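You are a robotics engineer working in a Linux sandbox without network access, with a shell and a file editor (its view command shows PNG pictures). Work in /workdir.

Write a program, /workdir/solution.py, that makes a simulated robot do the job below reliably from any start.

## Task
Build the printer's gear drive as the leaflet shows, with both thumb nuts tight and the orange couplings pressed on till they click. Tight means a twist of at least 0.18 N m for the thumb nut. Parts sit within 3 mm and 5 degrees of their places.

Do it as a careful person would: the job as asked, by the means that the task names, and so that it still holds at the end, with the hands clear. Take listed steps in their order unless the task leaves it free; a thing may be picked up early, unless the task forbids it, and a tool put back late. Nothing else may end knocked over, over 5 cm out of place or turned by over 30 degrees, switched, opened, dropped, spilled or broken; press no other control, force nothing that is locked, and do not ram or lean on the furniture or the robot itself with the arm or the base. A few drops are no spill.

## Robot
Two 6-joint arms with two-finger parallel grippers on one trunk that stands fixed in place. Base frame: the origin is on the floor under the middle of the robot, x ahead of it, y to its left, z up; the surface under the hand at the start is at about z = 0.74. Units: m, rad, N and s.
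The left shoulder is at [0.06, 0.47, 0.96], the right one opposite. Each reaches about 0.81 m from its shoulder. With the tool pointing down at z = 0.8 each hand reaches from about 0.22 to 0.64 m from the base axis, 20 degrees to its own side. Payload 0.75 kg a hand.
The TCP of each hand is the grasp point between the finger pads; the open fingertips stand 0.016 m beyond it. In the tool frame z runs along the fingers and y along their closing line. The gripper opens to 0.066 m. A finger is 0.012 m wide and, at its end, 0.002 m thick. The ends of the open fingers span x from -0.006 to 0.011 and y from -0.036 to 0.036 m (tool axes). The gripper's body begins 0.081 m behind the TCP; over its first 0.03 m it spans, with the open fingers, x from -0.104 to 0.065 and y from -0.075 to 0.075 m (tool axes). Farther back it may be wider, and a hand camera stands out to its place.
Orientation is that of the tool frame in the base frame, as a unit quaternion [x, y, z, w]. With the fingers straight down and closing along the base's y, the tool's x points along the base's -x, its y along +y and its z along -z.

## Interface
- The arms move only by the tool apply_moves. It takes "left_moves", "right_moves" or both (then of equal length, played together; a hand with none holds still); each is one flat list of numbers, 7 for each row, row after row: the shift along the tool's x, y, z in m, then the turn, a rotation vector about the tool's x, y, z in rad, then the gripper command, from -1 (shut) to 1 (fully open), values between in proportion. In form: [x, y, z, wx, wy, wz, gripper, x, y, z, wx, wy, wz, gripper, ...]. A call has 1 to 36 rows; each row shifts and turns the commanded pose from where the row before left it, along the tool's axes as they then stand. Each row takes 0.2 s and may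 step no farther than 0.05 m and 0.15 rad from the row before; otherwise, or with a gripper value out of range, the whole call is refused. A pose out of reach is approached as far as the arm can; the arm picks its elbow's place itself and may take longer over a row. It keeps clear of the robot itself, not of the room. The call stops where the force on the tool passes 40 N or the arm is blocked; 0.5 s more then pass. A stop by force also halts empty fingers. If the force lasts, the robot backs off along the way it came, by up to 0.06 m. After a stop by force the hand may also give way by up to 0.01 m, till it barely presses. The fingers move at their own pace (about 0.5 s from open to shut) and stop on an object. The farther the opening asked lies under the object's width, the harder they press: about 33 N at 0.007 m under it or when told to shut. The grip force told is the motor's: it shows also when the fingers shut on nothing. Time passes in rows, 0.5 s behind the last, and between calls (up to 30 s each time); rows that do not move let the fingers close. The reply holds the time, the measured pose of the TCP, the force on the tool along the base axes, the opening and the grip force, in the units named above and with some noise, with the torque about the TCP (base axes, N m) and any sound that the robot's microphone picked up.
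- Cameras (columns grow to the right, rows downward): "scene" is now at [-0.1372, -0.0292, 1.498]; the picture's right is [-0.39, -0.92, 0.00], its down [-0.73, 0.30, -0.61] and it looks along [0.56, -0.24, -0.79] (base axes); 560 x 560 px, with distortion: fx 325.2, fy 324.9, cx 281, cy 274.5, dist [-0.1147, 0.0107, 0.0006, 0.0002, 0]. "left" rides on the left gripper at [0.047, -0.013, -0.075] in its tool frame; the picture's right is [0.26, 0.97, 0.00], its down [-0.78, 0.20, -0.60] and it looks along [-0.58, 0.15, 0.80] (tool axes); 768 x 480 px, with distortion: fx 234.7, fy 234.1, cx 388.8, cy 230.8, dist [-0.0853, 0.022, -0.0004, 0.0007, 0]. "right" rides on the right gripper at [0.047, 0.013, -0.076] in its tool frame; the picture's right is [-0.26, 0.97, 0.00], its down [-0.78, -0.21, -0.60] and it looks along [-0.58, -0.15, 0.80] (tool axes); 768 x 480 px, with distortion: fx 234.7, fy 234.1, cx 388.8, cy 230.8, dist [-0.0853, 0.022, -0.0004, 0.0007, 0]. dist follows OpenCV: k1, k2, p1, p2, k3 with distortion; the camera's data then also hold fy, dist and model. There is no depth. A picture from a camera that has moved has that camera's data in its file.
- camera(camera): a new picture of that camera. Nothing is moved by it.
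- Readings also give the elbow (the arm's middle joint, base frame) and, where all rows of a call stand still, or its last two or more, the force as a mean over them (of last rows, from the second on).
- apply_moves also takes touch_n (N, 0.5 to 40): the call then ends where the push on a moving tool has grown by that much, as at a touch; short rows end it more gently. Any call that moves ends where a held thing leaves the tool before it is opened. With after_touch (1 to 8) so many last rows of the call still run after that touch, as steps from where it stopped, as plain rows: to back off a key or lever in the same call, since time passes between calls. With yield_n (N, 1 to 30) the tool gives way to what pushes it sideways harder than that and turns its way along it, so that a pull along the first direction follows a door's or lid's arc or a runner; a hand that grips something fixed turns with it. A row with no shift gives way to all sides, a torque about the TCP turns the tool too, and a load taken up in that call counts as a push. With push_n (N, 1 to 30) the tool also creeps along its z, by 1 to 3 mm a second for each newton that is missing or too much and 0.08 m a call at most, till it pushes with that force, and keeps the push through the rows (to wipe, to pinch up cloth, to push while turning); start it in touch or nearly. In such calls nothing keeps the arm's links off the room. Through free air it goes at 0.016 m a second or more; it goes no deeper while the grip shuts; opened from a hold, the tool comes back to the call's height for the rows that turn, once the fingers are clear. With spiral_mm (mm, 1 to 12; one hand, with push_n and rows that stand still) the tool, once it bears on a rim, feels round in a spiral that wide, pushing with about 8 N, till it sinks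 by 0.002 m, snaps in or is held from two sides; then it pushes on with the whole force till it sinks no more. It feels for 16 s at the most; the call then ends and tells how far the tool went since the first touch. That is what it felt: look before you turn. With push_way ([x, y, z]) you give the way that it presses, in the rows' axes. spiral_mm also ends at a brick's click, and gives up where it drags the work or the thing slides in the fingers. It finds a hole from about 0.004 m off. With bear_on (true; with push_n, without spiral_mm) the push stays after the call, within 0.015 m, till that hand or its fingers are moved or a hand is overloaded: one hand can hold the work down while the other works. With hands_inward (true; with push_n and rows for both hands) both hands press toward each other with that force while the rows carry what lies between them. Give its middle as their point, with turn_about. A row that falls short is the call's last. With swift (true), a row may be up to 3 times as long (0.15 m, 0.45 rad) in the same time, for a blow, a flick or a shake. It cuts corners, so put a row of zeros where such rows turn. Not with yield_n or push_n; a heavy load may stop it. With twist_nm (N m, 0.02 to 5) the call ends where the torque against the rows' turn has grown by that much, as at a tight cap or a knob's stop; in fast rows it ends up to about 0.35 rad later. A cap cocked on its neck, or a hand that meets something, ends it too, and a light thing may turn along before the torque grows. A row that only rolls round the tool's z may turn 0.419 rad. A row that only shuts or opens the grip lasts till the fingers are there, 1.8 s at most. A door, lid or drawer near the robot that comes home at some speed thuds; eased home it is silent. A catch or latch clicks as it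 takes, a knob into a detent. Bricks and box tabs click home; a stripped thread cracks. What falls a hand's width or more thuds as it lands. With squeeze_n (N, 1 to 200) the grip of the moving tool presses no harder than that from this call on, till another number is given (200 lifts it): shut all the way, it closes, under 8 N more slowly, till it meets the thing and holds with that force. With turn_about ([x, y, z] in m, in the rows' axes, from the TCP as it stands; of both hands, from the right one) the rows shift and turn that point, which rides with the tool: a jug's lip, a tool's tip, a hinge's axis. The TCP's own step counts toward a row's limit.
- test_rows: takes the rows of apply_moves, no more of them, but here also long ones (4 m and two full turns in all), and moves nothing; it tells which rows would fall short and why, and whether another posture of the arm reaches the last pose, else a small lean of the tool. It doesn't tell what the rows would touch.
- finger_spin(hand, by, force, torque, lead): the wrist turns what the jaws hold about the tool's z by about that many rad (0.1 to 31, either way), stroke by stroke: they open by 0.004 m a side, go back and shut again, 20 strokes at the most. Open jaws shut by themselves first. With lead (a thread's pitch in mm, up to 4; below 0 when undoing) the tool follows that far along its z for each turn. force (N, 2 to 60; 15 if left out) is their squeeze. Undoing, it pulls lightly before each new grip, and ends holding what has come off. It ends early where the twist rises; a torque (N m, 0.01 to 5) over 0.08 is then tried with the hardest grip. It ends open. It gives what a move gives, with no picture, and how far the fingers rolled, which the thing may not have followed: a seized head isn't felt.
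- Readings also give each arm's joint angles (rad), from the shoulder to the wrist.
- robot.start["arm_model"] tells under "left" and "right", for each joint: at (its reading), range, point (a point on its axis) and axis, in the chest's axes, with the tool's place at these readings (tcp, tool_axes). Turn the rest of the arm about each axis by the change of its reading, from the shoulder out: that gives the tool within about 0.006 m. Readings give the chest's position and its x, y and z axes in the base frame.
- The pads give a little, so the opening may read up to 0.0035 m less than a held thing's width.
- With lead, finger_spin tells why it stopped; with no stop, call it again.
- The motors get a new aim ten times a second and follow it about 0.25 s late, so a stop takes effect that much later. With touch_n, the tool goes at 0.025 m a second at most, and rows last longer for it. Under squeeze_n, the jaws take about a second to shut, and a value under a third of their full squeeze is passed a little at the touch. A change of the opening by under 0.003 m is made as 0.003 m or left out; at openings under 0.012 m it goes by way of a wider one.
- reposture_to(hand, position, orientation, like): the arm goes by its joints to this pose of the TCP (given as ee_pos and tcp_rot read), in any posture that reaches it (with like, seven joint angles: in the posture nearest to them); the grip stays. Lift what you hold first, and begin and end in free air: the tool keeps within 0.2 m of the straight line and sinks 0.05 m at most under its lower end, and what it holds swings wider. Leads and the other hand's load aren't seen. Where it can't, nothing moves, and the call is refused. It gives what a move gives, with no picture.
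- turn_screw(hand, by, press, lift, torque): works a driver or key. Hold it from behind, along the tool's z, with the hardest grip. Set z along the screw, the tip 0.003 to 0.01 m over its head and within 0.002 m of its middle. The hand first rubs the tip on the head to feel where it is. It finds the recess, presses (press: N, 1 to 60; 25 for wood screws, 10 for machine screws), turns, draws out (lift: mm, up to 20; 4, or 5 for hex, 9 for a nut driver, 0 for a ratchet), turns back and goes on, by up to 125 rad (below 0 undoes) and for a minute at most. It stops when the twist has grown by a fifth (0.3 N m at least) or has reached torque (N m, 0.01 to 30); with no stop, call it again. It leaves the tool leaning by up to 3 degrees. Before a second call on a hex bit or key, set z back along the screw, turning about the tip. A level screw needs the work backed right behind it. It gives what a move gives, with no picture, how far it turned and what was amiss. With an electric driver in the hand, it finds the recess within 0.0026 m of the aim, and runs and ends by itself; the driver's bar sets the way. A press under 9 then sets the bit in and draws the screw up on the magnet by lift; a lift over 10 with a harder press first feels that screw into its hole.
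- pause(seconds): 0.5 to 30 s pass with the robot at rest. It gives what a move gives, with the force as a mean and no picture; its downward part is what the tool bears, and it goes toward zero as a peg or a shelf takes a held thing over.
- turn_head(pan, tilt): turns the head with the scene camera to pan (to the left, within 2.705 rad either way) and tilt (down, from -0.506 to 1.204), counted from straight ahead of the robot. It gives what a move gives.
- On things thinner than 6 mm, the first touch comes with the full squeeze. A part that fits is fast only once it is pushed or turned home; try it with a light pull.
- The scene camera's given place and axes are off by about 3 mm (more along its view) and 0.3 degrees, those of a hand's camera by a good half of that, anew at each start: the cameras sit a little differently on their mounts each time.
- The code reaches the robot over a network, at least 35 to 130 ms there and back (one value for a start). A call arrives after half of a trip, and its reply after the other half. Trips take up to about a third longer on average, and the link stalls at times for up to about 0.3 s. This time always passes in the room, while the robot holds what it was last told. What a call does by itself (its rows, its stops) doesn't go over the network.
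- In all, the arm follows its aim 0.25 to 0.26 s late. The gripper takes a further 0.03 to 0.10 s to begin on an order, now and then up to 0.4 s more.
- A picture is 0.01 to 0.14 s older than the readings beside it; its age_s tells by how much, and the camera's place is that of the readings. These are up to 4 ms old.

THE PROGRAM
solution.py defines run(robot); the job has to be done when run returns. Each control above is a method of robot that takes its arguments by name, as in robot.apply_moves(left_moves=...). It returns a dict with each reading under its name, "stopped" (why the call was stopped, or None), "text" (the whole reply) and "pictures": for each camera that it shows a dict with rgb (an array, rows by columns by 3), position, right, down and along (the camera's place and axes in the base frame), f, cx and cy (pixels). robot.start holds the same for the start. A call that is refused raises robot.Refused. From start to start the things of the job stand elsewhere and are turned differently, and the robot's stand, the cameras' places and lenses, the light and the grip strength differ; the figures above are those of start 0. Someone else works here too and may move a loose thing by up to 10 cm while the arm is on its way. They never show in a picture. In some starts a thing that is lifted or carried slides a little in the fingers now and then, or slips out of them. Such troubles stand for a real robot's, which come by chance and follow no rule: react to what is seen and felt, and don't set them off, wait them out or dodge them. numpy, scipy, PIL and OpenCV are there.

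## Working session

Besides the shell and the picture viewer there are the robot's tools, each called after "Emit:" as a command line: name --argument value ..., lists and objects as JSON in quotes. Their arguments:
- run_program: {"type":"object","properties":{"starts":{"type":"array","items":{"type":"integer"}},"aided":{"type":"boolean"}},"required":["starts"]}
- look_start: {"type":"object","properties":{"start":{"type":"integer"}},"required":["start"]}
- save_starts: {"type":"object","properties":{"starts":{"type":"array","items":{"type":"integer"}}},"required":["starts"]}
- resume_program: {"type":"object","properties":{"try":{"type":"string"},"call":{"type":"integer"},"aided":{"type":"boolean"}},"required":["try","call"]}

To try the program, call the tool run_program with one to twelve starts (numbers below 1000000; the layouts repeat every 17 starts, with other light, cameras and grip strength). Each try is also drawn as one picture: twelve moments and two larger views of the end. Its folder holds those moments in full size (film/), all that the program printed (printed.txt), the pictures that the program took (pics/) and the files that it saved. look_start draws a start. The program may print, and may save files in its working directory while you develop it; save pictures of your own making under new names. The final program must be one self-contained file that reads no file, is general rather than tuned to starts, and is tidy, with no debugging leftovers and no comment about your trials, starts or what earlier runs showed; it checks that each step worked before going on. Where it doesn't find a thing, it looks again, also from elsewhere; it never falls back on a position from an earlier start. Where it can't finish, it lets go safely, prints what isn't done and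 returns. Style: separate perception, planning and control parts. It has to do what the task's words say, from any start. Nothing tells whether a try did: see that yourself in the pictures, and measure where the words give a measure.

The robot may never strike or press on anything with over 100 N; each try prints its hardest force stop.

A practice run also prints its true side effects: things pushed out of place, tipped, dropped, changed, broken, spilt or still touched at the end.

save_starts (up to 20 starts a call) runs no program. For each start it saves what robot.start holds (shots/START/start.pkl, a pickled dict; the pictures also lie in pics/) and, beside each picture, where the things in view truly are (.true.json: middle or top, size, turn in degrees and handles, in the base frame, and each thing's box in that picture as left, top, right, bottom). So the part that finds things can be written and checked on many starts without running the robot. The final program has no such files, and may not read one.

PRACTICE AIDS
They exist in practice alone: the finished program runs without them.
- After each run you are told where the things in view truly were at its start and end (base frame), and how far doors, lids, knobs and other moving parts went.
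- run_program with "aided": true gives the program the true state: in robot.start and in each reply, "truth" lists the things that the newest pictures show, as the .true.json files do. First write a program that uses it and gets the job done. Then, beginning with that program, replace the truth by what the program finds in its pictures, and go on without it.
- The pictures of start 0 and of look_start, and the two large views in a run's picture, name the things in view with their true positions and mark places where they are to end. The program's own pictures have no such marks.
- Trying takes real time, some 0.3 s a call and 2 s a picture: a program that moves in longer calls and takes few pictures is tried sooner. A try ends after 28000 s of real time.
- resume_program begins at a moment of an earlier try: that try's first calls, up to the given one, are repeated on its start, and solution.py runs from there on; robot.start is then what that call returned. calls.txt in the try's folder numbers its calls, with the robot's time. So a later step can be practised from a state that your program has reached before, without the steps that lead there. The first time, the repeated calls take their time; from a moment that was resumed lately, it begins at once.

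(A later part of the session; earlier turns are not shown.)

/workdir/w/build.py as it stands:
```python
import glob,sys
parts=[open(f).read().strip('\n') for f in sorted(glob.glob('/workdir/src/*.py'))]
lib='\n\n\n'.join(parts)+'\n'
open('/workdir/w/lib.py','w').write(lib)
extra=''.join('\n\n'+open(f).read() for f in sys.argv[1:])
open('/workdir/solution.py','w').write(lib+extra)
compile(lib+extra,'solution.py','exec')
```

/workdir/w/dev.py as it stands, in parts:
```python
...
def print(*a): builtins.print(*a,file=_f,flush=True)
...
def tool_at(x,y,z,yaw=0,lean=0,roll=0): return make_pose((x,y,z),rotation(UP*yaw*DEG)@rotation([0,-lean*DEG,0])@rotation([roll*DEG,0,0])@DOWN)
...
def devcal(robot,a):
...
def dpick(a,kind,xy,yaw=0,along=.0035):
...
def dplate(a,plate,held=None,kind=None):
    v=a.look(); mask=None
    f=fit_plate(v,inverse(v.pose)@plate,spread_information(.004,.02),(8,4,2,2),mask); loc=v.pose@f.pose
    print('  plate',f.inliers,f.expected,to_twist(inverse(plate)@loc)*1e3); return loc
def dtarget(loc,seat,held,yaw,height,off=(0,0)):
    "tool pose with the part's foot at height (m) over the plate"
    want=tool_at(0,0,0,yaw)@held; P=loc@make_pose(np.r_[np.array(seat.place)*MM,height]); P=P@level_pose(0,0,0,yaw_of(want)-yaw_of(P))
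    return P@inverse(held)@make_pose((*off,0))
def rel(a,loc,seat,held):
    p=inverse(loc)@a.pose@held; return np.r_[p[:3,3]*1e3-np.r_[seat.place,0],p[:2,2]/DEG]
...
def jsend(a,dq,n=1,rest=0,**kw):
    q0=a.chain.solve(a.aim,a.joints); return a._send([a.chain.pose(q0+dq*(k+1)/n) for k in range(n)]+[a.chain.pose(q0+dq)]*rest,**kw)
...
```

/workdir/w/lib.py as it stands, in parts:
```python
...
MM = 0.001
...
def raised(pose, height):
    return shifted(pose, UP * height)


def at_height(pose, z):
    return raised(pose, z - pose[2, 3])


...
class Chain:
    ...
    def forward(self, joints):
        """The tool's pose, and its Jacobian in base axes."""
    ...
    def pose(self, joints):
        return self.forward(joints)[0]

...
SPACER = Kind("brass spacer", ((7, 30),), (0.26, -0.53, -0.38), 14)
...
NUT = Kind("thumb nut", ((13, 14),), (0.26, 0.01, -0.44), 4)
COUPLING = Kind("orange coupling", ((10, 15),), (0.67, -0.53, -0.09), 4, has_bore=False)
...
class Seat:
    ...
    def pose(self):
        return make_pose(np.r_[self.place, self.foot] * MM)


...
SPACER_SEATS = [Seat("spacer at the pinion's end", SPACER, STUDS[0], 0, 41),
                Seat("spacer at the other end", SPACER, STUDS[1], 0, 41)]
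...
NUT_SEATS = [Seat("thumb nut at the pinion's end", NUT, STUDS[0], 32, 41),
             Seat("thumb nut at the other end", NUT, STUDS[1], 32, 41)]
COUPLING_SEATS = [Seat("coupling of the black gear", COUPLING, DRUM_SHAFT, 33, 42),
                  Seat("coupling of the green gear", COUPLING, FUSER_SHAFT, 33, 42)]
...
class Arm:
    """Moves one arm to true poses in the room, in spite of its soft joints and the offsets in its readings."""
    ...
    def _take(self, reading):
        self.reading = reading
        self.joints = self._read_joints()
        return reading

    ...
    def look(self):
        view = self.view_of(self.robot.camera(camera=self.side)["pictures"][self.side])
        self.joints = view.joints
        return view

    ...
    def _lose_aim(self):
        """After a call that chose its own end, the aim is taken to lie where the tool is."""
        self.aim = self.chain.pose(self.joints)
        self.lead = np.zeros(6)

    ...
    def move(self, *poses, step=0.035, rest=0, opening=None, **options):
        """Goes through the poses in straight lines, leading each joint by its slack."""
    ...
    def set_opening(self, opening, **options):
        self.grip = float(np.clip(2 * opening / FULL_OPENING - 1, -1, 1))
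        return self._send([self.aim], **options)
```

Emit:
run_program --starts '[0,17]' --aided true

```text
start 0: the program ran to its end; ended at 184 s after 205 calls; force stops 0; side effects: none; picture: runs/009_start0/film.png
truly, at the start (base frame, m): drive plate middle [0.464, -0.285, 0.778], turned -78.0 degrees; white double gear middle [0.297, 0.155, 0.753], turned -144.0 degrees; black drum gear middle [0.294, -0.563, 0.749], turned 156.0 degrees; yellow idler gear middle [0.449, 0.099, 0.749], turned 86.0 degrees; tall blue gear middle [0.392, -0.651, 0.753], turned 91.0 degrees; red double gear middle [0.586, -0.491, 0.753], turned 102.0 degrees; green fuser gear middle [0.501, -0.06, 0.749], turned -156.0 degrees; yellow idler gear middle [0.462, -0.459, 0.749], turned 85.0 degrees; gear cover middle [0.325, -0.264, 0.745], turned -87.0 degrees; brass spacer middle [0.49, 0.091, 0.755], turned 125.0 degrees; brass spacer middle [0.329, -0.068, 0.755], turned 129.0 degrees; thumb nut middle [0.339, 0.086, 0.747], turned -6.0 degrees; drive coupling middle [0.416, -0.111, 0.749], turned 46.0 degrees; thumb nut middle [0.244, -0.285, 0.747], turned 0.0 degrees; drive coupling middle [0.268, -0.625, 0.749], turned -152.0 degrees; leaflet middle [0.735, -0.213, 0.873], turned -91.0 degrees
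truly, at the end (base frame, m): drive plate middle [0.508, -0.24, 0.778], turned -91.0 degrees; white double gear middle [0.297, 0.155, 0.753], turned -144.0 degrees; black drum gear middle [0.294, -0.563, 0.749], turned 156.0 degrees; yellow idler gear middle [0.449, 0.099, 0.749], turned 86.0 degrees; tall blue gear middle [0.392, -0.651, 0.753], turned 91.0 degrees; red double gear middle [0.586, -0.491, 0.753], turned 102.0 degrees; green fuser gear middle [0.501, -0.06, 0.749], turned -156.0 degrees; yellow idler gear middle [0.528, -0.328, 0.794], turned 69.0 degrees; gear cover middle [0.325, -0.264, 0.745], turned -87.0 degrees; brass spacer middle [0.49, 0.091, 0.755], turned 125.0 degrees; brass spacer middle [0.329, -0.068, 0.755], turned 129.0 degrees; thumb nut middle [0.339, 0.086, 0.747], turned -6.0 degrees; drive coupling middle [0.416, -0.111, 0.749], turned 46.0 degrees; thumb nut middle [0.244, -0.285, 0.747], turned 0.0 degrees; drive coupling middle [0.268, -0.625, 0.749], turned -152.0 degrees; leaflet middle [0.735, -0.213, 0.873], turned -91.0 degrees

start 17: the program ran to its end; ended at 180 s after 199 calls; force stops 0; side effects: none; picture: runs/009_start17/film.png
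truly, at the start (base frame, m): drive plate middle [0.464, -0.285, 0.778], turned -78.0 degrees; white double gear middle [0.297, 0.155, 0.753], turned -144.0 degrees; black drum gear middle [0.294, -0.563, 0.749], turned 156.0 degrees; yellow idler gear middle [0.449, 0.099, 0.749], turned 86.0 degrees; tall blue gear middle [0.392, -0.651, 0.753], turned 91.0 degrees; red double gear middle [0.586, -0.491, 0.753], turned 102.0 degrees; green fuser gear middle [0.501, -0.06, 0.749], turned -156.0 degrees; yellow idler gear middle [0.462, -0.459, 0.749], turned 85.0 degrees; gear cover middle [0.325, -0.264, 0.745], turned -87.0 degrees; brass spacer middle [0.49, 0.091, 0.755], turned 125.0 degrees; brass spacer middle [0.329, -0.068, 0.755], turned 129.0 degrees; thumb nut middle [0.339, 0.086, 0.747], turned -6.0 degrees; drive coupling middle [0.416, -0.111, 0.749], turned 46.0 degrees; thumb nut middle [0.244, -0.285, 0.747], turned 0.0 degrees; drive coupling middle [0.268, -0.625, 0.749], turned -152.0 degrees; leaflet middle [0.735, -0.213, 0.873], turned -91.0 degrees
truly, at the end (base frame, m): drive plate middle [0.515, -0.239, 0.778], turned -86.0 degrees; white double gear middle [0.297, 0.155, 0.753], turned -144.0 degrees; black drum gear middle [0.294, -0.563, 0.749], turned 156.0 degrees; yellow idler gear middle [0.449, 0.099, 0.749], turned 86.0 degrees; tall blue gear middle [0.392, -0.651, 0.753], turned 91.0 degrees; red double gear middle [0.586, -0.491, 0.753], turned 102.0 degrees; green fuser gear middle [0.501, -0.06, 0.749], turned -156.0 degrees; yellow idler gear middle [0.542, -0.324, 0.794], turned 74.0 degrees; gear cover middle [0.325, -0.264, 0.745], turned -87.0 degrees; brass spacer middle [0.49, 0.091, 0.755], turned 125.0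 degrees; brass spacer middle [0.329, -0.068, 0.755], turned 129.0 degrees; thumb nut middle [0.339, 0.086, 0.747], turned -6.0 degrees; drive coupling middle [0.416, -0.111, 0.749], turned 46.0 degrees; thumb nut middle [0.244, -0.285, 0.747], turned 0.0 degrees; drive coupling middle [0.268, -0.625, 0.749], turned -152.0 degrees; leaflet middle [0.735, -0.213, 0.873], turned -91.0 degrees
```

```bash
cd /workdir && cat runs/009_start0/out.txt runs/009_start17/out.txt | cut -c1-220
```

```text
mount [-1.15  1.59  2.13] 1.0
cal 292 298 [ 0.01 -0.26  0.27  3.03  0.16  1.15] [1.07 0.27 0.4  0.1  0.18 0.31] [ 458.93 -276.93] -76.86451651720944
pick yellow gear 26 66 [-0.96 -0.75 -0.  ]
 at [-0.35 -0.52 -0.28 -2.49 -1.22 -4.09] [ 5.  -0.2 -0.6]
 shut 0.0112 32.9 [8.4 0.1 1.5] [ 0.63 -0.38  0.21 -4.54  0.8  -1.38]
 sil 19 41 [ 3.29 -0.53 24.46]
 bore 17 18 [ 3.41 -0.4  24.46]
 lifted 17 18 [ 3.42 -0.43 24.46] 0.0112
0 CA piv -0.0 17 pre [-0.48 -0.34 38.17] post [-0.02 -0.34 27.88] IN [-0.6 -2.   4.2] None
1 SH piv -0.1 17 pre [ 1.72  0.88 36.96] post [ 2.39  0.49 34.05] blocked [-5.5 -4.1 10.6] None
2 CA piv 0.1 17 pre [-1.73  1.54 37.93] post [-2.    3.06 33.99] blocked [-0.1 -0.2 13.4] None
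3 SH piv 0.1 17 pre [ 2.26 -1.96 37.33] post [ 2.74 -1.84 34.21] blocked [ 3.1  0.2 12.2] None
4 CA piv 0.1 17 pre [ 0.44  1.27 37.07] post [ 0.22  0.04 27.81] IN [0.  0.6 5.8] None
5 SH piv -0.0 17 pre [-0.05  0.35 37.85] post [ 0.39 -0.52 29.9 ] IN [-3.4 -1.3  4.1] None
6 CA piv 0.0 17 pre [-1.26 -0.23 37.34] post [-0.41  0.19 29.47] IN [ 2.5 -0.6  5.6] None
7 SH piv 0.2 17 pre [-0.76 -1.02 36.77] post [-0.62 -1.07 34.43] blocked [-6.7 -1.3 10.3] None
8 CA piv 0.1 17 pre [-0.24  1.07 37.84] post [-0.43  0.78 28.96] IN [0.8 0.6 5.3] None
9 SH piv 0.1 17 pre [-0.67 -0.72 37.77] post [-0.33 -1.83 34.69] blocked [ 1.7  0.7 13.8] None
10 CA piv 0.1 17 pre [-2.28 -2.79 36.05] post [-1.8  -2.06 34.66] blocked [-7.1 -1.  11.7] None
11 SH piv 0.0 17 pre [-0.62 -1.14 36.18] post [ 0.11  0.14 30.99] IN [-9.6 -2.   1.4] None
12 CA piv 0.1 17 pre [-0.65 -0.01 37.96] post [-1.04  1.23 34.47] blocked [-1.9 -1.2 15.2] None
13 SH piv 0.2 17 pre [-0.87  0.69 36.32] post [-0.1  -0.59 31.86] IN [3.5 2.2 4.9] None
14 CA piv 0.2 17 pre [-0.3  -1.7  35.92] post [-0.42 -0.41 29.21] IN [2.3 2.2 5.2] None
15 SH piv 0.2 17 pre [ 0.48 -1.98 37.52] post [ 1.48 -2.88 33.97] blocked [-7.6 -5.9  8.8] None
16 CA piv 0.2 17 pre [ 1.1   1.9  37.89] post [ 0.99  3.09 34.36] blocked [ 3.3  0.8 13.8] None
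17 SH piv 0.2 17 pre [ 1.1  -1.71 37.71] post [ 1.45 -2.51 34.36] blocked [-0.2 -0.9 13. ] None
18 CA piv 0.2 17 pre [ 1.46  2.12 38.44] post [ 1.1   3.66 34.23] blocked [-8.1 -3.9 10.4] None
19 SH piv 0.1 17 pre [ 0.92 -0.44 36.76] post [ 0.6  -0.6  30.43] IN [ 0.7 -0.7  4.2] None
20 CA piv 0.2 17 pre [ 0.79  0.4  37.21] post [ 0.31 -0.25 29.63] IN [1.3 0.5 4.8] None
21 SH piv 0.2 17 pre [ 1.46 -0.57 37.14] post [ 1.67 -1.57 34.01] blocked [-8.5 -2.4 11.4] None
22 CA piv 0.2 17 pre [ 1.09  0.57 38.08] post [ 0.99  1.42 33.85] blocked [ 1.2  0.4 16.6] None
23 SH piv 0.6 17 pre [-0.21 -1.4  35.88] post [-0.28 -2.23 34.01] blocked [-2.1 -0.7  9.4] None
  plate 153 162 [ 0.47 -0.16 -0.49 11.09  2.55  0.49]
  6 [ 0.25 -0.19 39.43 -0.23 -0.01]
  3 [-0.28 -0.29 38.2   0.   -0.19]
  s [ 0.15  0.36 36.59 -0.25 -0.09] [11.2  1.8 -2.2]
down [-0.23  0.37 30.46 -0.01  0.  ]
down [-0.15  0.93 20.77 -0.03  0.19]
down [-0.33  0.38 12.    0.31 -0.4 ]
  plate 181 185 [ 0.3  -0.02 -0.29 10.05  1.72  1.44]
pins 0.0338 [ 0.37  0.28  0.22 -0.04  1.7  -5.21]
  plate 165 167 [ 0.71 -0.12 -0.21 -2.42 -4.   -2.95]
lift [-5.81 -2.11  3.78] [5.22, 2.58, -18.79] [0.15, -0.42, -0.15] None
  plate 91 175 [-0.7  -1.82 -2.28  1.    4.23 -2.85]
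lift [-0.37 -1.85 28.73] [8.55, 4.69, -18.45] [-0.2, 0.2, 0.01] None
  plate 82 189 [  0.22   0.19  -0.22  -1.32  -9.13 -31.92]
back [ 4.06 -4.26  8.05] [1.49, -2.04, -1.19] None
  plate 80 174 [  1.59   4.82   0.71  -0.39 -15.83 -22.31]
drag [  5.81  -1.03   3.83   8.07   0.21 -27.33] [-14.64, -8.7, -5.45] [0.1, -0.32, 0.18] None
  plate 164 169 [-5.34  0.46  5.24 14.78 14.81 12.82]
drag [ 1.63  0.21  0.08  3.48  4.59 -3.34] [-15.52, -8.56, -5.85] [0.08, -0.28, 0.21] None
  plate 162 167 [-11.     0.81   4.41  25.94  -6.38  40.63]
drag [ 0.57 -2.57  0.05  1.13 -2.75 -1.13] [-15.71, -9.15, -4.87] [-0.17, -0.08, 0.22] None
  plate 162 167 [-9.97  0.33  4.84 23.79 -2.95 56.36]
drag [ 0.07 -0.1   0.12  1.83  3.18 11.01] [-17.57, -10.66, -5.99] [0.12, -0.27, 0.18] None
  plate 166 169 [-0.    1.61  4.59  2.92 -5.2  70.25]
mount [-1.93 -1.4   1.47] 1.0
cal 293 297 [ 0.01 -0.24  0.31  3.    0.11  1.03] [1.07 0.27 0.4  0.1  0.18 0.31] [ 458.22 -276.83] -76.76396025265605
pick yellow gear 37 67 [-0.97 -1.13 -0.  ]
 at [ 0.37  0.28  0.1  -5.75  2.67  2.63] [-7.5  0.1  3. ]
 shut 0.0112 32.9 [-8.6 -0.9  3.6] [ 0.86  0.49  0.02 -4.01  5.84  3.58]
 sil 17 43 [ 3.19 -0.34 25.38]
 bore 18 18 [ 3.06 -0.41 25.38]
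 lifted 18 18 [ 3.01 -0.46 25.38] 0.0112
0 CA piv 0.6 18 pre [ 1.28  0.82 37.65] post [ 0.14  0.25 29.38] IN [2.9 1.4 4. ] None
1 SH piv 0.6 18 pre [ 0.2  -0.15 38.19] post [ 0.79 -2.09 33.33] blocked [-1.5 -0.3 11.3] None
2 CA piv 0.7 18 pre [ 2.18 -0.9  37.3 ] post [ 2.61  0.73 33.47] blocked [-2.1 -1.3 12.2] None
3 SH piv 0.5 18 pre [-0.41 -0.67 36.94] post [ 0.54  0.04 31.89] IN [-3.9 -2.3  6.8] None
4 CA piv 0.4 18 pre [-0.18 -1.33 36.46] post [-0.09 -0.82 33.12] blocked [ 5.2  3.8 12.7] None
5 SH piv 0.8 18 pre [-1.03 -0.55 37.45] post [-0.71 -1.74 33.3 ] blocked [-8.8 -4.9  8.5] None
6 CA piv 0.8 18 pre [-0.9  -0.75 37.17] post [-1.62 -0.05 33.22] blocked [-0.1 -0.7 11.5] None
7 SH piv 0.5 18 pre [-1.31 -3.22 37.25] post [-1.31 -3.51 33.82] blocked [-11.6  -3.7   3.8] None
8 CA piv 0.8 18 pre [ 0.51  1.81 38.  ] post [ 0.49  0.45 27.77] IN [ 1.8 -1.1  5.3] None
9 SH piv 0.5 18 pre [ 1.47 -0.29 37.26] post [ 1.73 -1.4  33.16] blocked [-7.3 -2.  12. ] None
10 CA piv 0.2 18 pre [-0.68  0.31 38.57] post [ 0.14  0.53 29.39] IN [ 0.3 -0.7  4.8] None
11 SH piv 0.3 18 pre [ 0.99 -1.88 39.28] post [ 1.38 -2.49 33.52] blocked [-9.2 -2.1 10.5] None
12 CA piv 0.5 18 pre [ 0.58 -1.6  35.22] post [ 0.37  0.11 29.34] IN [ 0.3 -0.3  5. ] None
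13 SH piv 0.2 18 pre [ 0.39 -0.75 37.66] post [ 0.73 -1.14 32.94] blocked [-3.2 -2.4  7.8] None
14 CA piv 0.9 18 pre [ 1.32  0.11 38.19] post [ 0.55 -0.11 29.47] IN [2.8 1.6 3.6] None
15 SH piv 0.2 18 pre [ 1.44  0.08 37.29] post [ 2.14 -0.85 32.92] blocked [ 1.   0.7 11.6] None
16 CA piv 0.6 18 pre [-0.89 -0.6  36.51] post [-0.01  0.09 31.7 ] IN [ 2.8 -0.5  6.8] None
17 SH piv 0.5 18 pre [ 0.16 -0.65 36.31] post [ 0.82 -0.53 32.4 ] IN [-3.2 -2.2  7.5] None
18 CA piv 0.7 18 pre [-0.91 -1.13 37.48] post [-0.11 -0.28 29.79] IN [1.7 0.7 4.6] None
19 SH piv 0.5 18 pre [-0.02 -1.05 36.88] post [-0.02 -1.72 33.2 ] blocked [ 0.  -0.9 11.2] None
20 CA piv 0.6 18 pre [ 2.13 -1.86 36.75] post [ 1.99 -0.67 33.04] blocked [-3.6 -1.5 11.7] None
21 SH piv 0.3 18 pre [-1.13 -0.01 38.06] post [ 0.11 -1.83 33.21] blocked [-8.7 -3.3  8.3] None
22 CA piv 0.8 18 pre [-0.39 -2.21 35.98] post [-0.87 -0.93 32.83] blocked [-0.5 -0.8 12. ] None
23 SH piv 1.0 18 pre [ 0.92 -1.39 36.77] post [ 1.04 -2.5  32.87] blocked [-9.1 -4.   7.2] None
  plate 146 156 [-0.01  0.08 -0.46  7.67  1.03  1.92]
  6 [-0.36  1.43 40.8   0.23 -0.11]
  3 [ 0.28 -0.11 36.72  0.08 -0.06]
  s [ 0.28 -0.11 36.72  0.08 -0.06] [2.7 0.7 5.1]
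down [ 0.38  0.04 29.2  -0.23 -0.05]
down [ 0.19  0.26 22.22  0.05 -0.1 ]
down [ 0.16  0.62 11.56  0.04 -0.13]
  plate 179 183 [ 0.06 -0.15 -0.76  9.23  1.77  2.32]
pins 0.0336 [-0.73  0.6   0.74  0.25 -4.35 -3.22]
  plate 160 163 [ 0.79  0.31  0.04 -2.05 -2.58 -3.41]
lift [-5.65 -1.96  2.46] [3.16, 1.41, -19.01] [0.13, -0.46, 0.0] None
  plate 86 170 [-0.88 -2.19 -2.85  0.45  6.08 -4.16]
lift [-1.4  -0.38 28.08] [5.44, 3.1, -19.38] [0.03, -0.11, -0.01] None
  plate 81 185 [  0.    -1.39  -1.35  -1.32 -17.78 -28.92]
back [ 6.16 -4.36  8.07] [-0.8, -2.28, -1.74] None
  plate 79 169 [  0.8    5.36  -0.64   0.85  -9.89 -17.42]
drag [  4.72  -0.07   4.17   9.47   3.05 -32.23] [-13.69, -7.99, -5.77] [-0.02, -0.33, 0.23] None
  plate 77 166 [ 1.57 -0.4   2.46 -2.92 -0.59 21.78]
drag [ 3.11  0.76 -0.2  -3.18  1.57 -1.91] [-15.83, -9.04, -5.8] [-0.06, -0.37, 0.29] None
  plate 156 160 [-10.23   1.2    6.77  26.03 -20.07  40.22]
drag [ 0.41 -0.99  0.15  3.3  -2.22  2.34] [-17.0, -9.82, -5.59] [0.01, -0.36, 0.29] None
  plate 159 162 [ -0.01   1.67   7.22   4.27 -14.57  60.56]
drag [-1.12 -0.11  1.34  3.58  0.84  7.24] [-17.51, -10.64, -5.6] [0.13, -0.28, 0.18] None
  plate 160 163 [-0.01  0.92  6.7   3.3  -8.94 97.02]
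```

```bash
cd /workdir && cat >> w/dev.py <<'E'
def dengage(a,plate,seat,held,yaw,depth=.006,thr=.003):
    top=seat.pin_top*MM; T=dtarget(plate,seat,held,yaw,top+.025); a.move(at_height(a.pose,max(a.pose[2,3],T[2,3]+.01)),raised(T,.01),T)
    for k in range(5):
        a.move(dtarget(plate,seat,held,yaw,top+.012),rest=2); plate=dplate(a,plate)
        for h in(.007,.0045,.003):
            a.move(dtarget(plate,seat,held,yaw,top+h)); r=rel(a,plate,seat,held)
            if h<.005 and np.hypot(*r[:2])<.7: break
        a.move(dtarget(plate,seat,held,yaw,top-depth),step=.003); r1=rel(a,plate,seat,held); print(' engage',r[:3],r1,a.force)
        if r1[2]*MM<top-thr: break
        a.move(raised(a.pose,.022))
    return plate
def tail(a): return ' | '.join(l for l in a.reading['text'].split('\n') if not l.startswith(('right_ee','right_tcp','right_joint ','right joints','left_')))
E
cat > w/e5.py <<'E'
K=np.array([43,265,227,10.4,37,10.4])
def run(robot):
    a=Arm(robot,'right'); plate=devcal(robot,a); yaw=15
    held=dpick(a,SPACER,(.329,-.068),30); seat=SPACER_SEATS[0]; plate=dengage(a,plate,seat,held,yaw)
    for z in(.026,.017,.008,.001):
        a.move(dtarget(plate,seat,held,yaw,z),step=.003); print('down',rel(a,plate,seat,held))
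    a.set_opening(.024); a.move(raised(a.pose,.05)); a.look()
    seat=COUPLING_SEATS[1]; held=dpick(a,COUPLING,(.416,-.111),30); plate=dengage(a,plate,seat,held,yaw,.005,.001); a.look()
    for f in range(7):
        J=a.chain.forward(a.joints)[1]; p=(a.pose@held)[:3,3]-a.pose[:3,3]; F=np.array([0,0,-3.5]); jsend(a,J.T@np.r_[F,np.cross(p,F)]/K,2)
        print('  push',f,rel(a,plate,seat,held),tail(a))
        if a.reading['stopped'] or 'click' in a.reading['text']: break
    dplate(a,plate); a._lose_aim(); a.move(a.pose)
    a.set_opening(.032); a.move(raised(a.pose,.05)); a.look()
    held=dpick(a,NUT,(.244,-.285),30,0); seat=NUT_SEATS[0]; plate=dengage(a,plate,seat,held,yaw,.004,.0005); a.look()
    for k in range(3):
        r=a._take(robot.finger_spin(hand='right',by=31,lead=1.0,torque=.25)); a._lose_aim(); print('spin',rel(a,plate,seat,held),r['stopped'],tail(a)); dplate(a,plate)
        if r['stopped']: break
    a.grip=.2; a.move(raised(a.pose,.05)); a.look(); a.move(tool_at(.40,-.25,.86,15,25)); a.look()
E
python3 w/build.py w/dev.py w/e5.py
```

```text
(no output)
```

Emit:
run_program --starts '[0,17]' --aided true

```text
start 0: the program ran to its end; ended at 157 s after 104 calls; force stops 0; side effects: none; picture: runs/010_start0/film.png
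truly, at the start (base frame, m): drive plate middle [0.464, -0.285, 0.778], turned -78.0 degrees; white double gear middle [0.297, 0.155, 0.753], turned -144.0 degrees; black drum gear middle [0.294, -0.563, 0.749], turned 156.0 degrees; yellow idler gear middle [0.449, 0.099, 0.749], turned 86.0 degrees; tall blue gear middle [0.392, -0.651, 0.753], turned 91.0 degrees; red double gear middle [0.586, -0.491, 0.753], turned 102.0 degrees; green fuser gear middle [0.501, -0.06, 0.749], turned -156.0 degrees; yellow idler gear middle [0.462, -0.459, 0.749], turned 85.0 degrees; gear cover middle [0.325, -0.264, 0.745], turned -87.0 degrees; brass spacer middle [0.49, 0.091, 0.755], turned 125.0 degrees; brass spacer middle [0.329, -0.068, 0.755], turned 129.0 degrees; thumb nut middle [0.339, 0.086, 0.747], turned -6.0 degrees; drive coupling middle [0.416, -0.111, 0.749], turned 46.0 degrees; thumb nut middle [0.244, -0.285, 0.747], turned 0.0 degrees; drive coupling middle [0.268, -0.625, 0.749], turned -152.0 degrees; leaflet middle [0.735, -0.213, 0.873], turned -91.0 degrees
truly, at the end (base frame, m): drive plate middle [0.464, -0.286, 0.778], turned -77.0 degrees; white double gear middle [0.297, 0.155, 0.753], turned -144.0 degrees; black drum gear middle [0.294, -0.563, 0.749], turned 156.0 degrees; yellow idler gear middle [0.449, 0.099, 0.749], turned 86.0 degrees; tall blue gear middle [0.392, -0.651, 0.753], turned 91.0 degrees; red double gear middle [0.586, -0.491, 0.753], turned 102.0 degrees; green fuser gear middle [0.501, -0.06, 0.749], turned -156.0 degrees; yellow idler gear middle [0.462, -0.459, 0.749], turned 85.0 degrees; gear cover middle [0.325, -0.264, 0.745], turned -87.0 degrees; brass spacer middle [0.49, 0.091, 0.755], turned 125.0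 degrees; brass spacer middle [0.451, -0.173, 0.789], turned 124.0 degrees; thumb nut middle [0.339, 0.086, 0.747], turned -6.0 degrees; drive coupling middle [0.468, -0.356, 0.814], turned 29.0 degrees; thumb nut middle [0.452, -0.172, 0.818], turned 43.0 degrees; drive coupling middle [0.268, -0.625, 0.749], turned -152.0 degrees; leaflet middle [0.735, -0.213, 0.873], turned -91.0 degrees

start 17: the program ran to its end; ended at 190 s after 108 calls; force stops 0; side effects: none; picture: runs/010_start17/film.png
truly, at the start (base frame, m): drive plate middle [0.464, -0.285, 0.778], turned -78.0 degrees; white double gear middle [0.297, 0.155, 0.753], turned -144.0 degrees; black drum gear middle [0.294, -0.563, 0.749], turned 156.0 degrees; yellow idler gear middle [0.449, 0.099, 0.749], turned 86.0 degrees; tall blue gear middle [0.392, -0.651, 0.753], turned 91.0 degrees; red double gear middle [0.586, -0.491, 0.753], turned 102.0 degrees; green fuser gear middle [0.501, -0.06, 0.749], turned -156.0 degrees; yellow idler gear middle [0.462, -0.459, 0.749], turned 85.0 degrees; gear cover middle [0.325, -0.264, 0.745], turned -87.0 degrees; brass spacer middle [0.49, 0.091, 0.755], turned 125.0 degrees; brass spacer middle [0.329, -0.068, 0.755], turned 129.0 degrees; thumb nut middle [0.339, 0.086, 0.747], turned -6.0 degrees; drive coupling middle [0.416, -0.111, 0.749], turned 46.0 degrees; thumb nut middle [0.244, -0.285, 0.747], turned 0.0 degrees; drive coupling middle [0.268, -0.625, 0.749], turned -152.0 degrees; leaflet middle [0.735, -0.213, 0.873], turned -91.0 degrees
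truly, at the end (base frame, m): drive plate middle [0.464, -0.286, 0.778], turned -78.0 degrees; white double gear middle [0.297, 0.155, 0.753], turned -144.0 degrees; black drum gear middle [0.294, -0.563, 0.749], turned 156.0 degrees; yellow idler gear middle [0.449, 0.099, 0.749], turned 86.0 degrees; tall blue gear middle [0.392, -0.651, 0.753], turned 91.0 degrees; red double gear middle [0.586, -0.491, 0.753], turned 102.0 degrees; green fuser gear middle [0.501, -0.06, 0.749], turned -156.0 degrees; yellow idler gear middle [0.462, -0.459, 0.749], turned 85.0 degrees; gear cover middle [0.325, -0.264, 0.745], turned -87.0 degrees; brass spacer middle [0.49, 0.091, 0.755], turned 125.0 degrees; brass spacer middle [0.454, -0.172, 0.789], turned 114.0 degrees; thumb nut middle [0.339, 0.086, 0.747], turned -6.0 degrees; drive coupling middle [0.468, -0.356, 0.814], turned 30.0 degrees; thumb nut middle [0.454, -0.173, 0.818], turned -171.0 degrees; drive coupling middle [0.268, -0.625, 0.749], turned -152.0 degrees; leaflet middle [0.735, -0.213, 0.873], turned -91.0 degrees
```

```bash
cd /workdir && cat runs/010_start0/out.txt runs/010_start17/out.txt | grep -v '^ at\|^ shut\|^ sil\|^ lifted\|^mount\|^cal\|^down' | sed 's/right_//g' | cut -c1-700
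```

```text
pick brass spacer 65 72 [-1.12  0.53 -0.  ]
 bore 17 18 [ 3.57 -0.24 29.57]
  plate 294 317 [-0.2  -0.74 -0.82 -1.15 -2.04  0.48]
 engage [-0.55  0.38 45.7 ] [-0.12  0.55 34.32 -0.01  0.07] [1.8 2.7 3.9]
pick orange coupling 52 62 [-0.61  0.04 -0.  ]
  plate 196 206 [ 0.41  1.34  0.68  0.52  3.15 -1.39]
 engage [-0.01  0.55 47.34] [-0.15  3.2  42.42  0.02 -0.66] [-0.3  0.2 13. ]
  plate 190 203 [-0.11 -0.07  0.11  0.5  -0.09  0.58]
 engage [-0.05  0.28 43.74] [-0.1  -0.21 41.19 -0.19 -0.02] [-3.1 -0.8  7.3]
  plate 187 203 [-0.08 -0.02 -0.   -1.38  0.33 -0.01]
 engage [ 0.04  0.04 45.13] [ 0.21 -0.13 39.77  0.07  0.05] [-0.2 -0.4 11.9]
  push 0 [ 0.21 -0.11 38.07  0.06  0.03] clock: 67.7 | wrist_force: [-1.7, 0.5, 12.2] | wrist_torque: [-0.04, 0.42, -0.04] | width: 0.0187 | grip_force: 33.1 | elbow: [0.2369, -0.4161, 1.204] | chest position: [-0.0002, 0.0, 0.9601] | chest axes: [[1.0, 0.0, 0.0002], [0.0, 1.0, -0.0001], [-0.0002, 0.0001, 1.0]] | head pan, tilt: [-0.396, 0.913]
  push 1 [ 0.46 -0.28 37.27  0.09  0.05] clock: 68.7 | wrist_force: [1.1, -0.5, 15.6] | wrist_torque: [-0.2, 0.34, 0.06] | width: 0.0187 | grip_force: 33.1 | elbow: [0.2369, -0.4161, 1.204] | chest position: [-0.0002, 0.0, 0.9601] | chest axes: [[1.0, 0.0, 0.0003], [0.0, 1.0, -0.0001], [-0.0003, 0.0001, 1.0]] | head pan, tilt: [-0.396, 0.913]
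  push 2 [ 0.29 -0.09 36.61  0.21 -0.01] clock: 69.7 | wrist_force: [-1.0, -1.5, 17.5] | wrist_torque: [-0.11, 0.24, 0.04] | width: 0.0187 | grip_force: 32.3 | elbow: [0.2369, -0.4161, 1.204] | chest position: [-0.0002, 0.0001, 0.9601] | chest axes: [[1.0, 0.0, 0.0002], [0.0, 1.0, -0.0002], [-0.0002, 0.0002, 1.0]] | head pan, tilt: [-0.396, 0.913]
  push 3 [ 0.25 -0.09 36.28  0.54  0.03] clock: 70.6 | wrist_force: [-1.0, -0.4, 18.4] | wrist_torque: [0.05, -0.17, -0.01] | width: 0.0187 | grip_force: 32.4 | elbow: [0.237, -0.417, 1.2031] | chest position: [-0.0002, 0.0001, 0.9601] | chest axes: [[1.0, 0.0, 0.0002], [0.0, 1.0, -0.0002], [-0.0002, 0.0002, 1.0]] | head pan, tilt: [-0.396, 0.913]
  push 4 [ 0.05 -0.23 31.01  0.61  0.03] clock: 71.6 | wrist_force: [4.3, 1.1, 11.4] | wrist_torque: [0.14, -0.3, 0.02] | width: 0.0187 | grip_force: 33.3 | elbow: [0.24, -0.416, 1.2021] | chest position: [0.0, 0.0001, 0.9601] | chest axes: [[1.0, 0.0, 0.0], [0.0, 1.0, -0.0002], [0.0, 0.0002, 1.0]] | head pan, tilt: [-0.396, 0.913] | heard: snap
  push 5 [ 0.07 -0.16 30.9   0.6   0.11] clock: 72.6 | wrist_force: [6.8, 1.9, 16.5] | wrist_torque: [-0.07, 0.12, -0.03] | width: 0.0187 | grip_force: 33.3 | elbow: [0.24, -0.4161, 1.201] | chest position: [0.0, 0.0001, 0.9601] | chest axes: [[1.0, 0.0, 0.0], [0.0, 1.0, -0.0002], [0.0, 0.0002, 1.0]] | head pan, tilt: [-0.396, 0.913]
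  push 6 [ 0.09 -0.27 30.73  0.74  0.15] clock: 73.5 | wrist_force: [4.1, -0.5, 18.7] | wrist_torque: [0.19, -0.19, -0.05] | width: 0.0187 | grip_force: 33.2 | elbow: [0.24, -0.4161, 1.201] | chest position: [-0.0001, 0.0001, 0.9601] | chest axes: [[1.0, 0.0, 0.0001], [0.0, 1.0, -0.0002], [-0.0001, 0.0002, 1.0]] | head pan, tilt: [-0.396, 0.913]
  plate 166 171 [-0.13  0.17  0.05 -7.18 -0.77 -0.7 ]
pick thumb nut 48 68 [-1.05  1.2   0.  ]
 bore 24 24 [ 0.15 -0.06 19.48]
  plate 260 298 [-0.25 -1.23 -0.66  0.55 -3.2   0.28]
 engage [ 0.32 -0.59 44.31] [ 0.03 -0.7  39.46 -0.08  0.23] [ 1.7  1.3 11.4]
spin [-0.68  0.23 40.57  0.44  0.18] the arm has no room for the strokes clock: 149.9 | wrist_force: [0.0, -0.3, 0.3] | wrist_torque: [0.14, -0.18, 0.09] | width: 0.0252 | grip_force: 13.1 | elbow: [0.237, -0.33, 1.1659] | chest position: [0.0, -0.0001, 0.9601] | chest axes: [[1.0, 0.0, 0.0], [0.0, 1.0, 0.0], [0.0, 0.0, 1.0]] | head pan, tilt: [-0.396, 0.913] | fingers rolled: 5.341 | strokes: 8 | stopped: the arm has no room for the strokes
  plate 204 205 [0.5  0.67 0.11 3.64 3.17 3.18]
pick brass spacer 63 72 [-1.25  0.53 -0.  ]
 bore 19 21 [ 3.74 -0.27 29.74]
  plate 288 318 [-0.06 -0.18 -0.54 -2.15 -1.78  0.48]
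 engage [ 0.44 -0.91 42.83] [-0.06 -0.29 36.65  0.08 -0.32] [-1.9 -1.9  3.5]
pick orange coupling 53 62 [-0.92 -0.1  -0.  ]
  plate 179 194 [ 0.19  0.77  0.64  1.53  3.01 -0.61]
 engage [ 0.61 -0.02 45.61] [ 0.   -0.25 40.2  -0.08 -0.44] [ 1.8 -0.2  8.7]
  push 0 [ 0.14 -0.41 38.5  -0.01 -0.31] clock: 57.9 | wrist_force: [-0.1, -0.6, 9.6] | wrist_torque: [-0.19, 0.25, 0.01] | width: 0.0185 | grip_force: 32.9 | elbow: [0.2328, -0.4171, 1.2071] | chest position: [0.0001, 0.0002, 0.96] | chest axes: [[1.0, 0.0, 0.0001], [0.0, 1.0, -0.0001], [-0.0001, 0.0001, 1.0]] | head pan, tilt: [-0.361, 1.021]
  push 1 [ 0.08 -0.35 37.53 -0.01 -0.24] clock: 58.9 | wrist_force: [-2.0, -0.7, 11.9] | wrist_torque: [-0.08, 0.1, 0.02] | width: 0.0185 | grip_force: 32.9 | elbow: [0.234, -0.4172, 1.206] | chest position: [0.0, 0.0002, 0.96] | chest axes: [[1.0, 0.0, 0.0001], [0.0, 1.0, -0.0001], [-0.0001, 0.0001, 1.0]] | head pan, tilt: [-0.361, 1.021]
  push 2 [ 0.18 -0.41 37.03  0.24 -0.21] clock: 59.9 | wrist_force: [3.4, -0.1, 15.7] | wrist_torque: [-0.18, 0.2, 0.01] | width: 0.0185 | grip_force: 32.9 | elbow: [0.234, -0.4172, 1.206] | chest position: [0.0, 0.0002, 0.96] | chest axes: [[1.0, 0.0, 0.0001], [0.0, 1.0, -0.0002], [-0.0001, 0.0002, 1.0]] | head pan, tilt: [-0.361, 1.021]
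  push 3 [ 0.19 -0.42 36.56  0.24 -0.21] clock: 61.0 | wrist_force: [2.0, 0.0, 16.7] | wrist_torque: [0.03, -0.28, 0.01] | width: 0.0185 | grip_force: 33.4 | elbow: [0.234, -0.4172, 1.206] | chest position: [0.0, 0.0003, 0.96] | chest axes: [[1.0, 0.0, 0.0002], [0.0, 1.0, -0.0002], [-0.0002, 0.0002, 1.0]] | head pan, tilt: [-0.361, 1.021]
  push 4 [ 0.12 -0.43 36.18  0.36 -0.17] clock: 62.0 | wrist_force: [5.1, 0.4, 19.5] | wrist_torque: [0.09, 0.27, -0.11] | width: 0.0185 | grip_force: 33.5 | elbow: [0.235, -0.417, 1.206] | chest position: [0.0, 0.0003, 0.96] | chest axes: [[1.0, 0.0, 0.0001], [0.0, 1.0, -0.0002], [-0.0001, 0.0002, 1.0]] | head pan, tilt: [-0.361, 1.021]
  push 5 [ 0.09 -0.99 30.9   0.37  0.18] clock: 62.9 | wrist_force: [10.8, 2.8, 14.0] | wrist_torque: [-0.08, 0.12, 0.0] | width: 0.0185 | grip_force: 33.0 | elbow: [0.238, -0.4171, 1.203] | chest position: [0.0001, 0.0003, 0.96] | chest axes: [[1.0, 0.0, 0.0], [0.0, 1.0, -0.0002], [0.0, 0.0002, 1.0]] | head pan, tilt: [-0.361, 1.021] | heard: snap
  push 6 [ 0.05 -0.94 30.7   0.45  0.14] clock: 63.9 | wrist_force: [14.6, 3.1, 18.1] | wrist_torque: [-0.09, 0.21, -0.02] | width: 0.0185 | grip_force: 33.0 | elbow: [0.238, -0.4171, 1.203] | chest position: [0.0001, 0.0003, 0.96] | chest axes: [[1.0, 0.0, 0.0001], [0.0, 1.0, -0.0002], [-0.0001, 0.0002, 1.0]] | head pan, tilt: [-0.361, 1.021]
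  plate 158 165 [-0.3  -0.11  0.4  -9.07 -1.08 -1.67]
pick thumb nut 51 67 [-1.42  1.07  0.  ]
 bore 24 24 [ 0.34  0.01 22.51]
  plate 261 304 [-0.4  -0.87 -0.55  0.06 -4.5  -0.04]
 engage [-0.44 -0.51 43.98] [-0.8  -1.27 41.09 -0.04  0.02] [-1.5 -1.1  9.1]
  plate 267 309 [ 0.17 -0.05 -0.01 -1.3   0.73  0.27]
 engage [ 0.03 -0.49 45.88] [ 1.37 -1.66 41.17 -0.14  0.51] [-8.2 -5.6 10.5]
  plate 265 311 [-0.16  0.06 -0.07 -1.31  0.73 -0.7 ]
 engage [ 0.89 -1.11 41.76] [ 0.24 -0.22 38.41  0.05  0.1 ] [-7.1 -5.9  2.4]
spin [ 0.35  3.38 14.95  0.62  0.17] None clock: 156.0 | wrist_force: [0.8, 0.9, 2.4] | mean force: [2.14, 2.15, 2.84] | wrist_torque: [0.0, 0.18, -0.08] | width: 0.0661 | grip_force: 0.0 | elbow: [0.2451, -0.3262, 1.156] | chest position: [0.0001, 0.0001, 0.96] | chest axes: [[1.0, 0.0, 0.0], [0.0, 1.0, 0.0], [0.0, 0.0, 1.0]] | head pan, tilt: [-0.361, 1.021] | fingers rolled: 2.356 | strokes: 4
  plate 187 198 [ 0.9   0.84  0.41  1.55  2.54 -2.88]
spin [-0.09  1.64 15.1   0.82  0.52] the arm has no room for the strokes clock: 183.7 | wrist_force: [1.6, 3.0, -0.2] | wrist_torque: [-0.16, 0.11, 0.11] | width: 0.021 | grip_force: 16.2 | elbow: [0.2451, -0.3262, 1.156] | chest position: [0.0001, 0.0001, 0.96] | chest axes: [[1.0, 0.0, 0.0], [0.0, 1.0, 0.0], [0.0, 0.0, 1.0]] | head pan, tilt: [-0.361, 1.021] | fingers rolled: 0.454 | strokes: 3 | stopped: the arm has no room for the strokes
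  plate 118 121 [ 0.75  1.14 -0.2  -4.14  3.36 -7.57]
```

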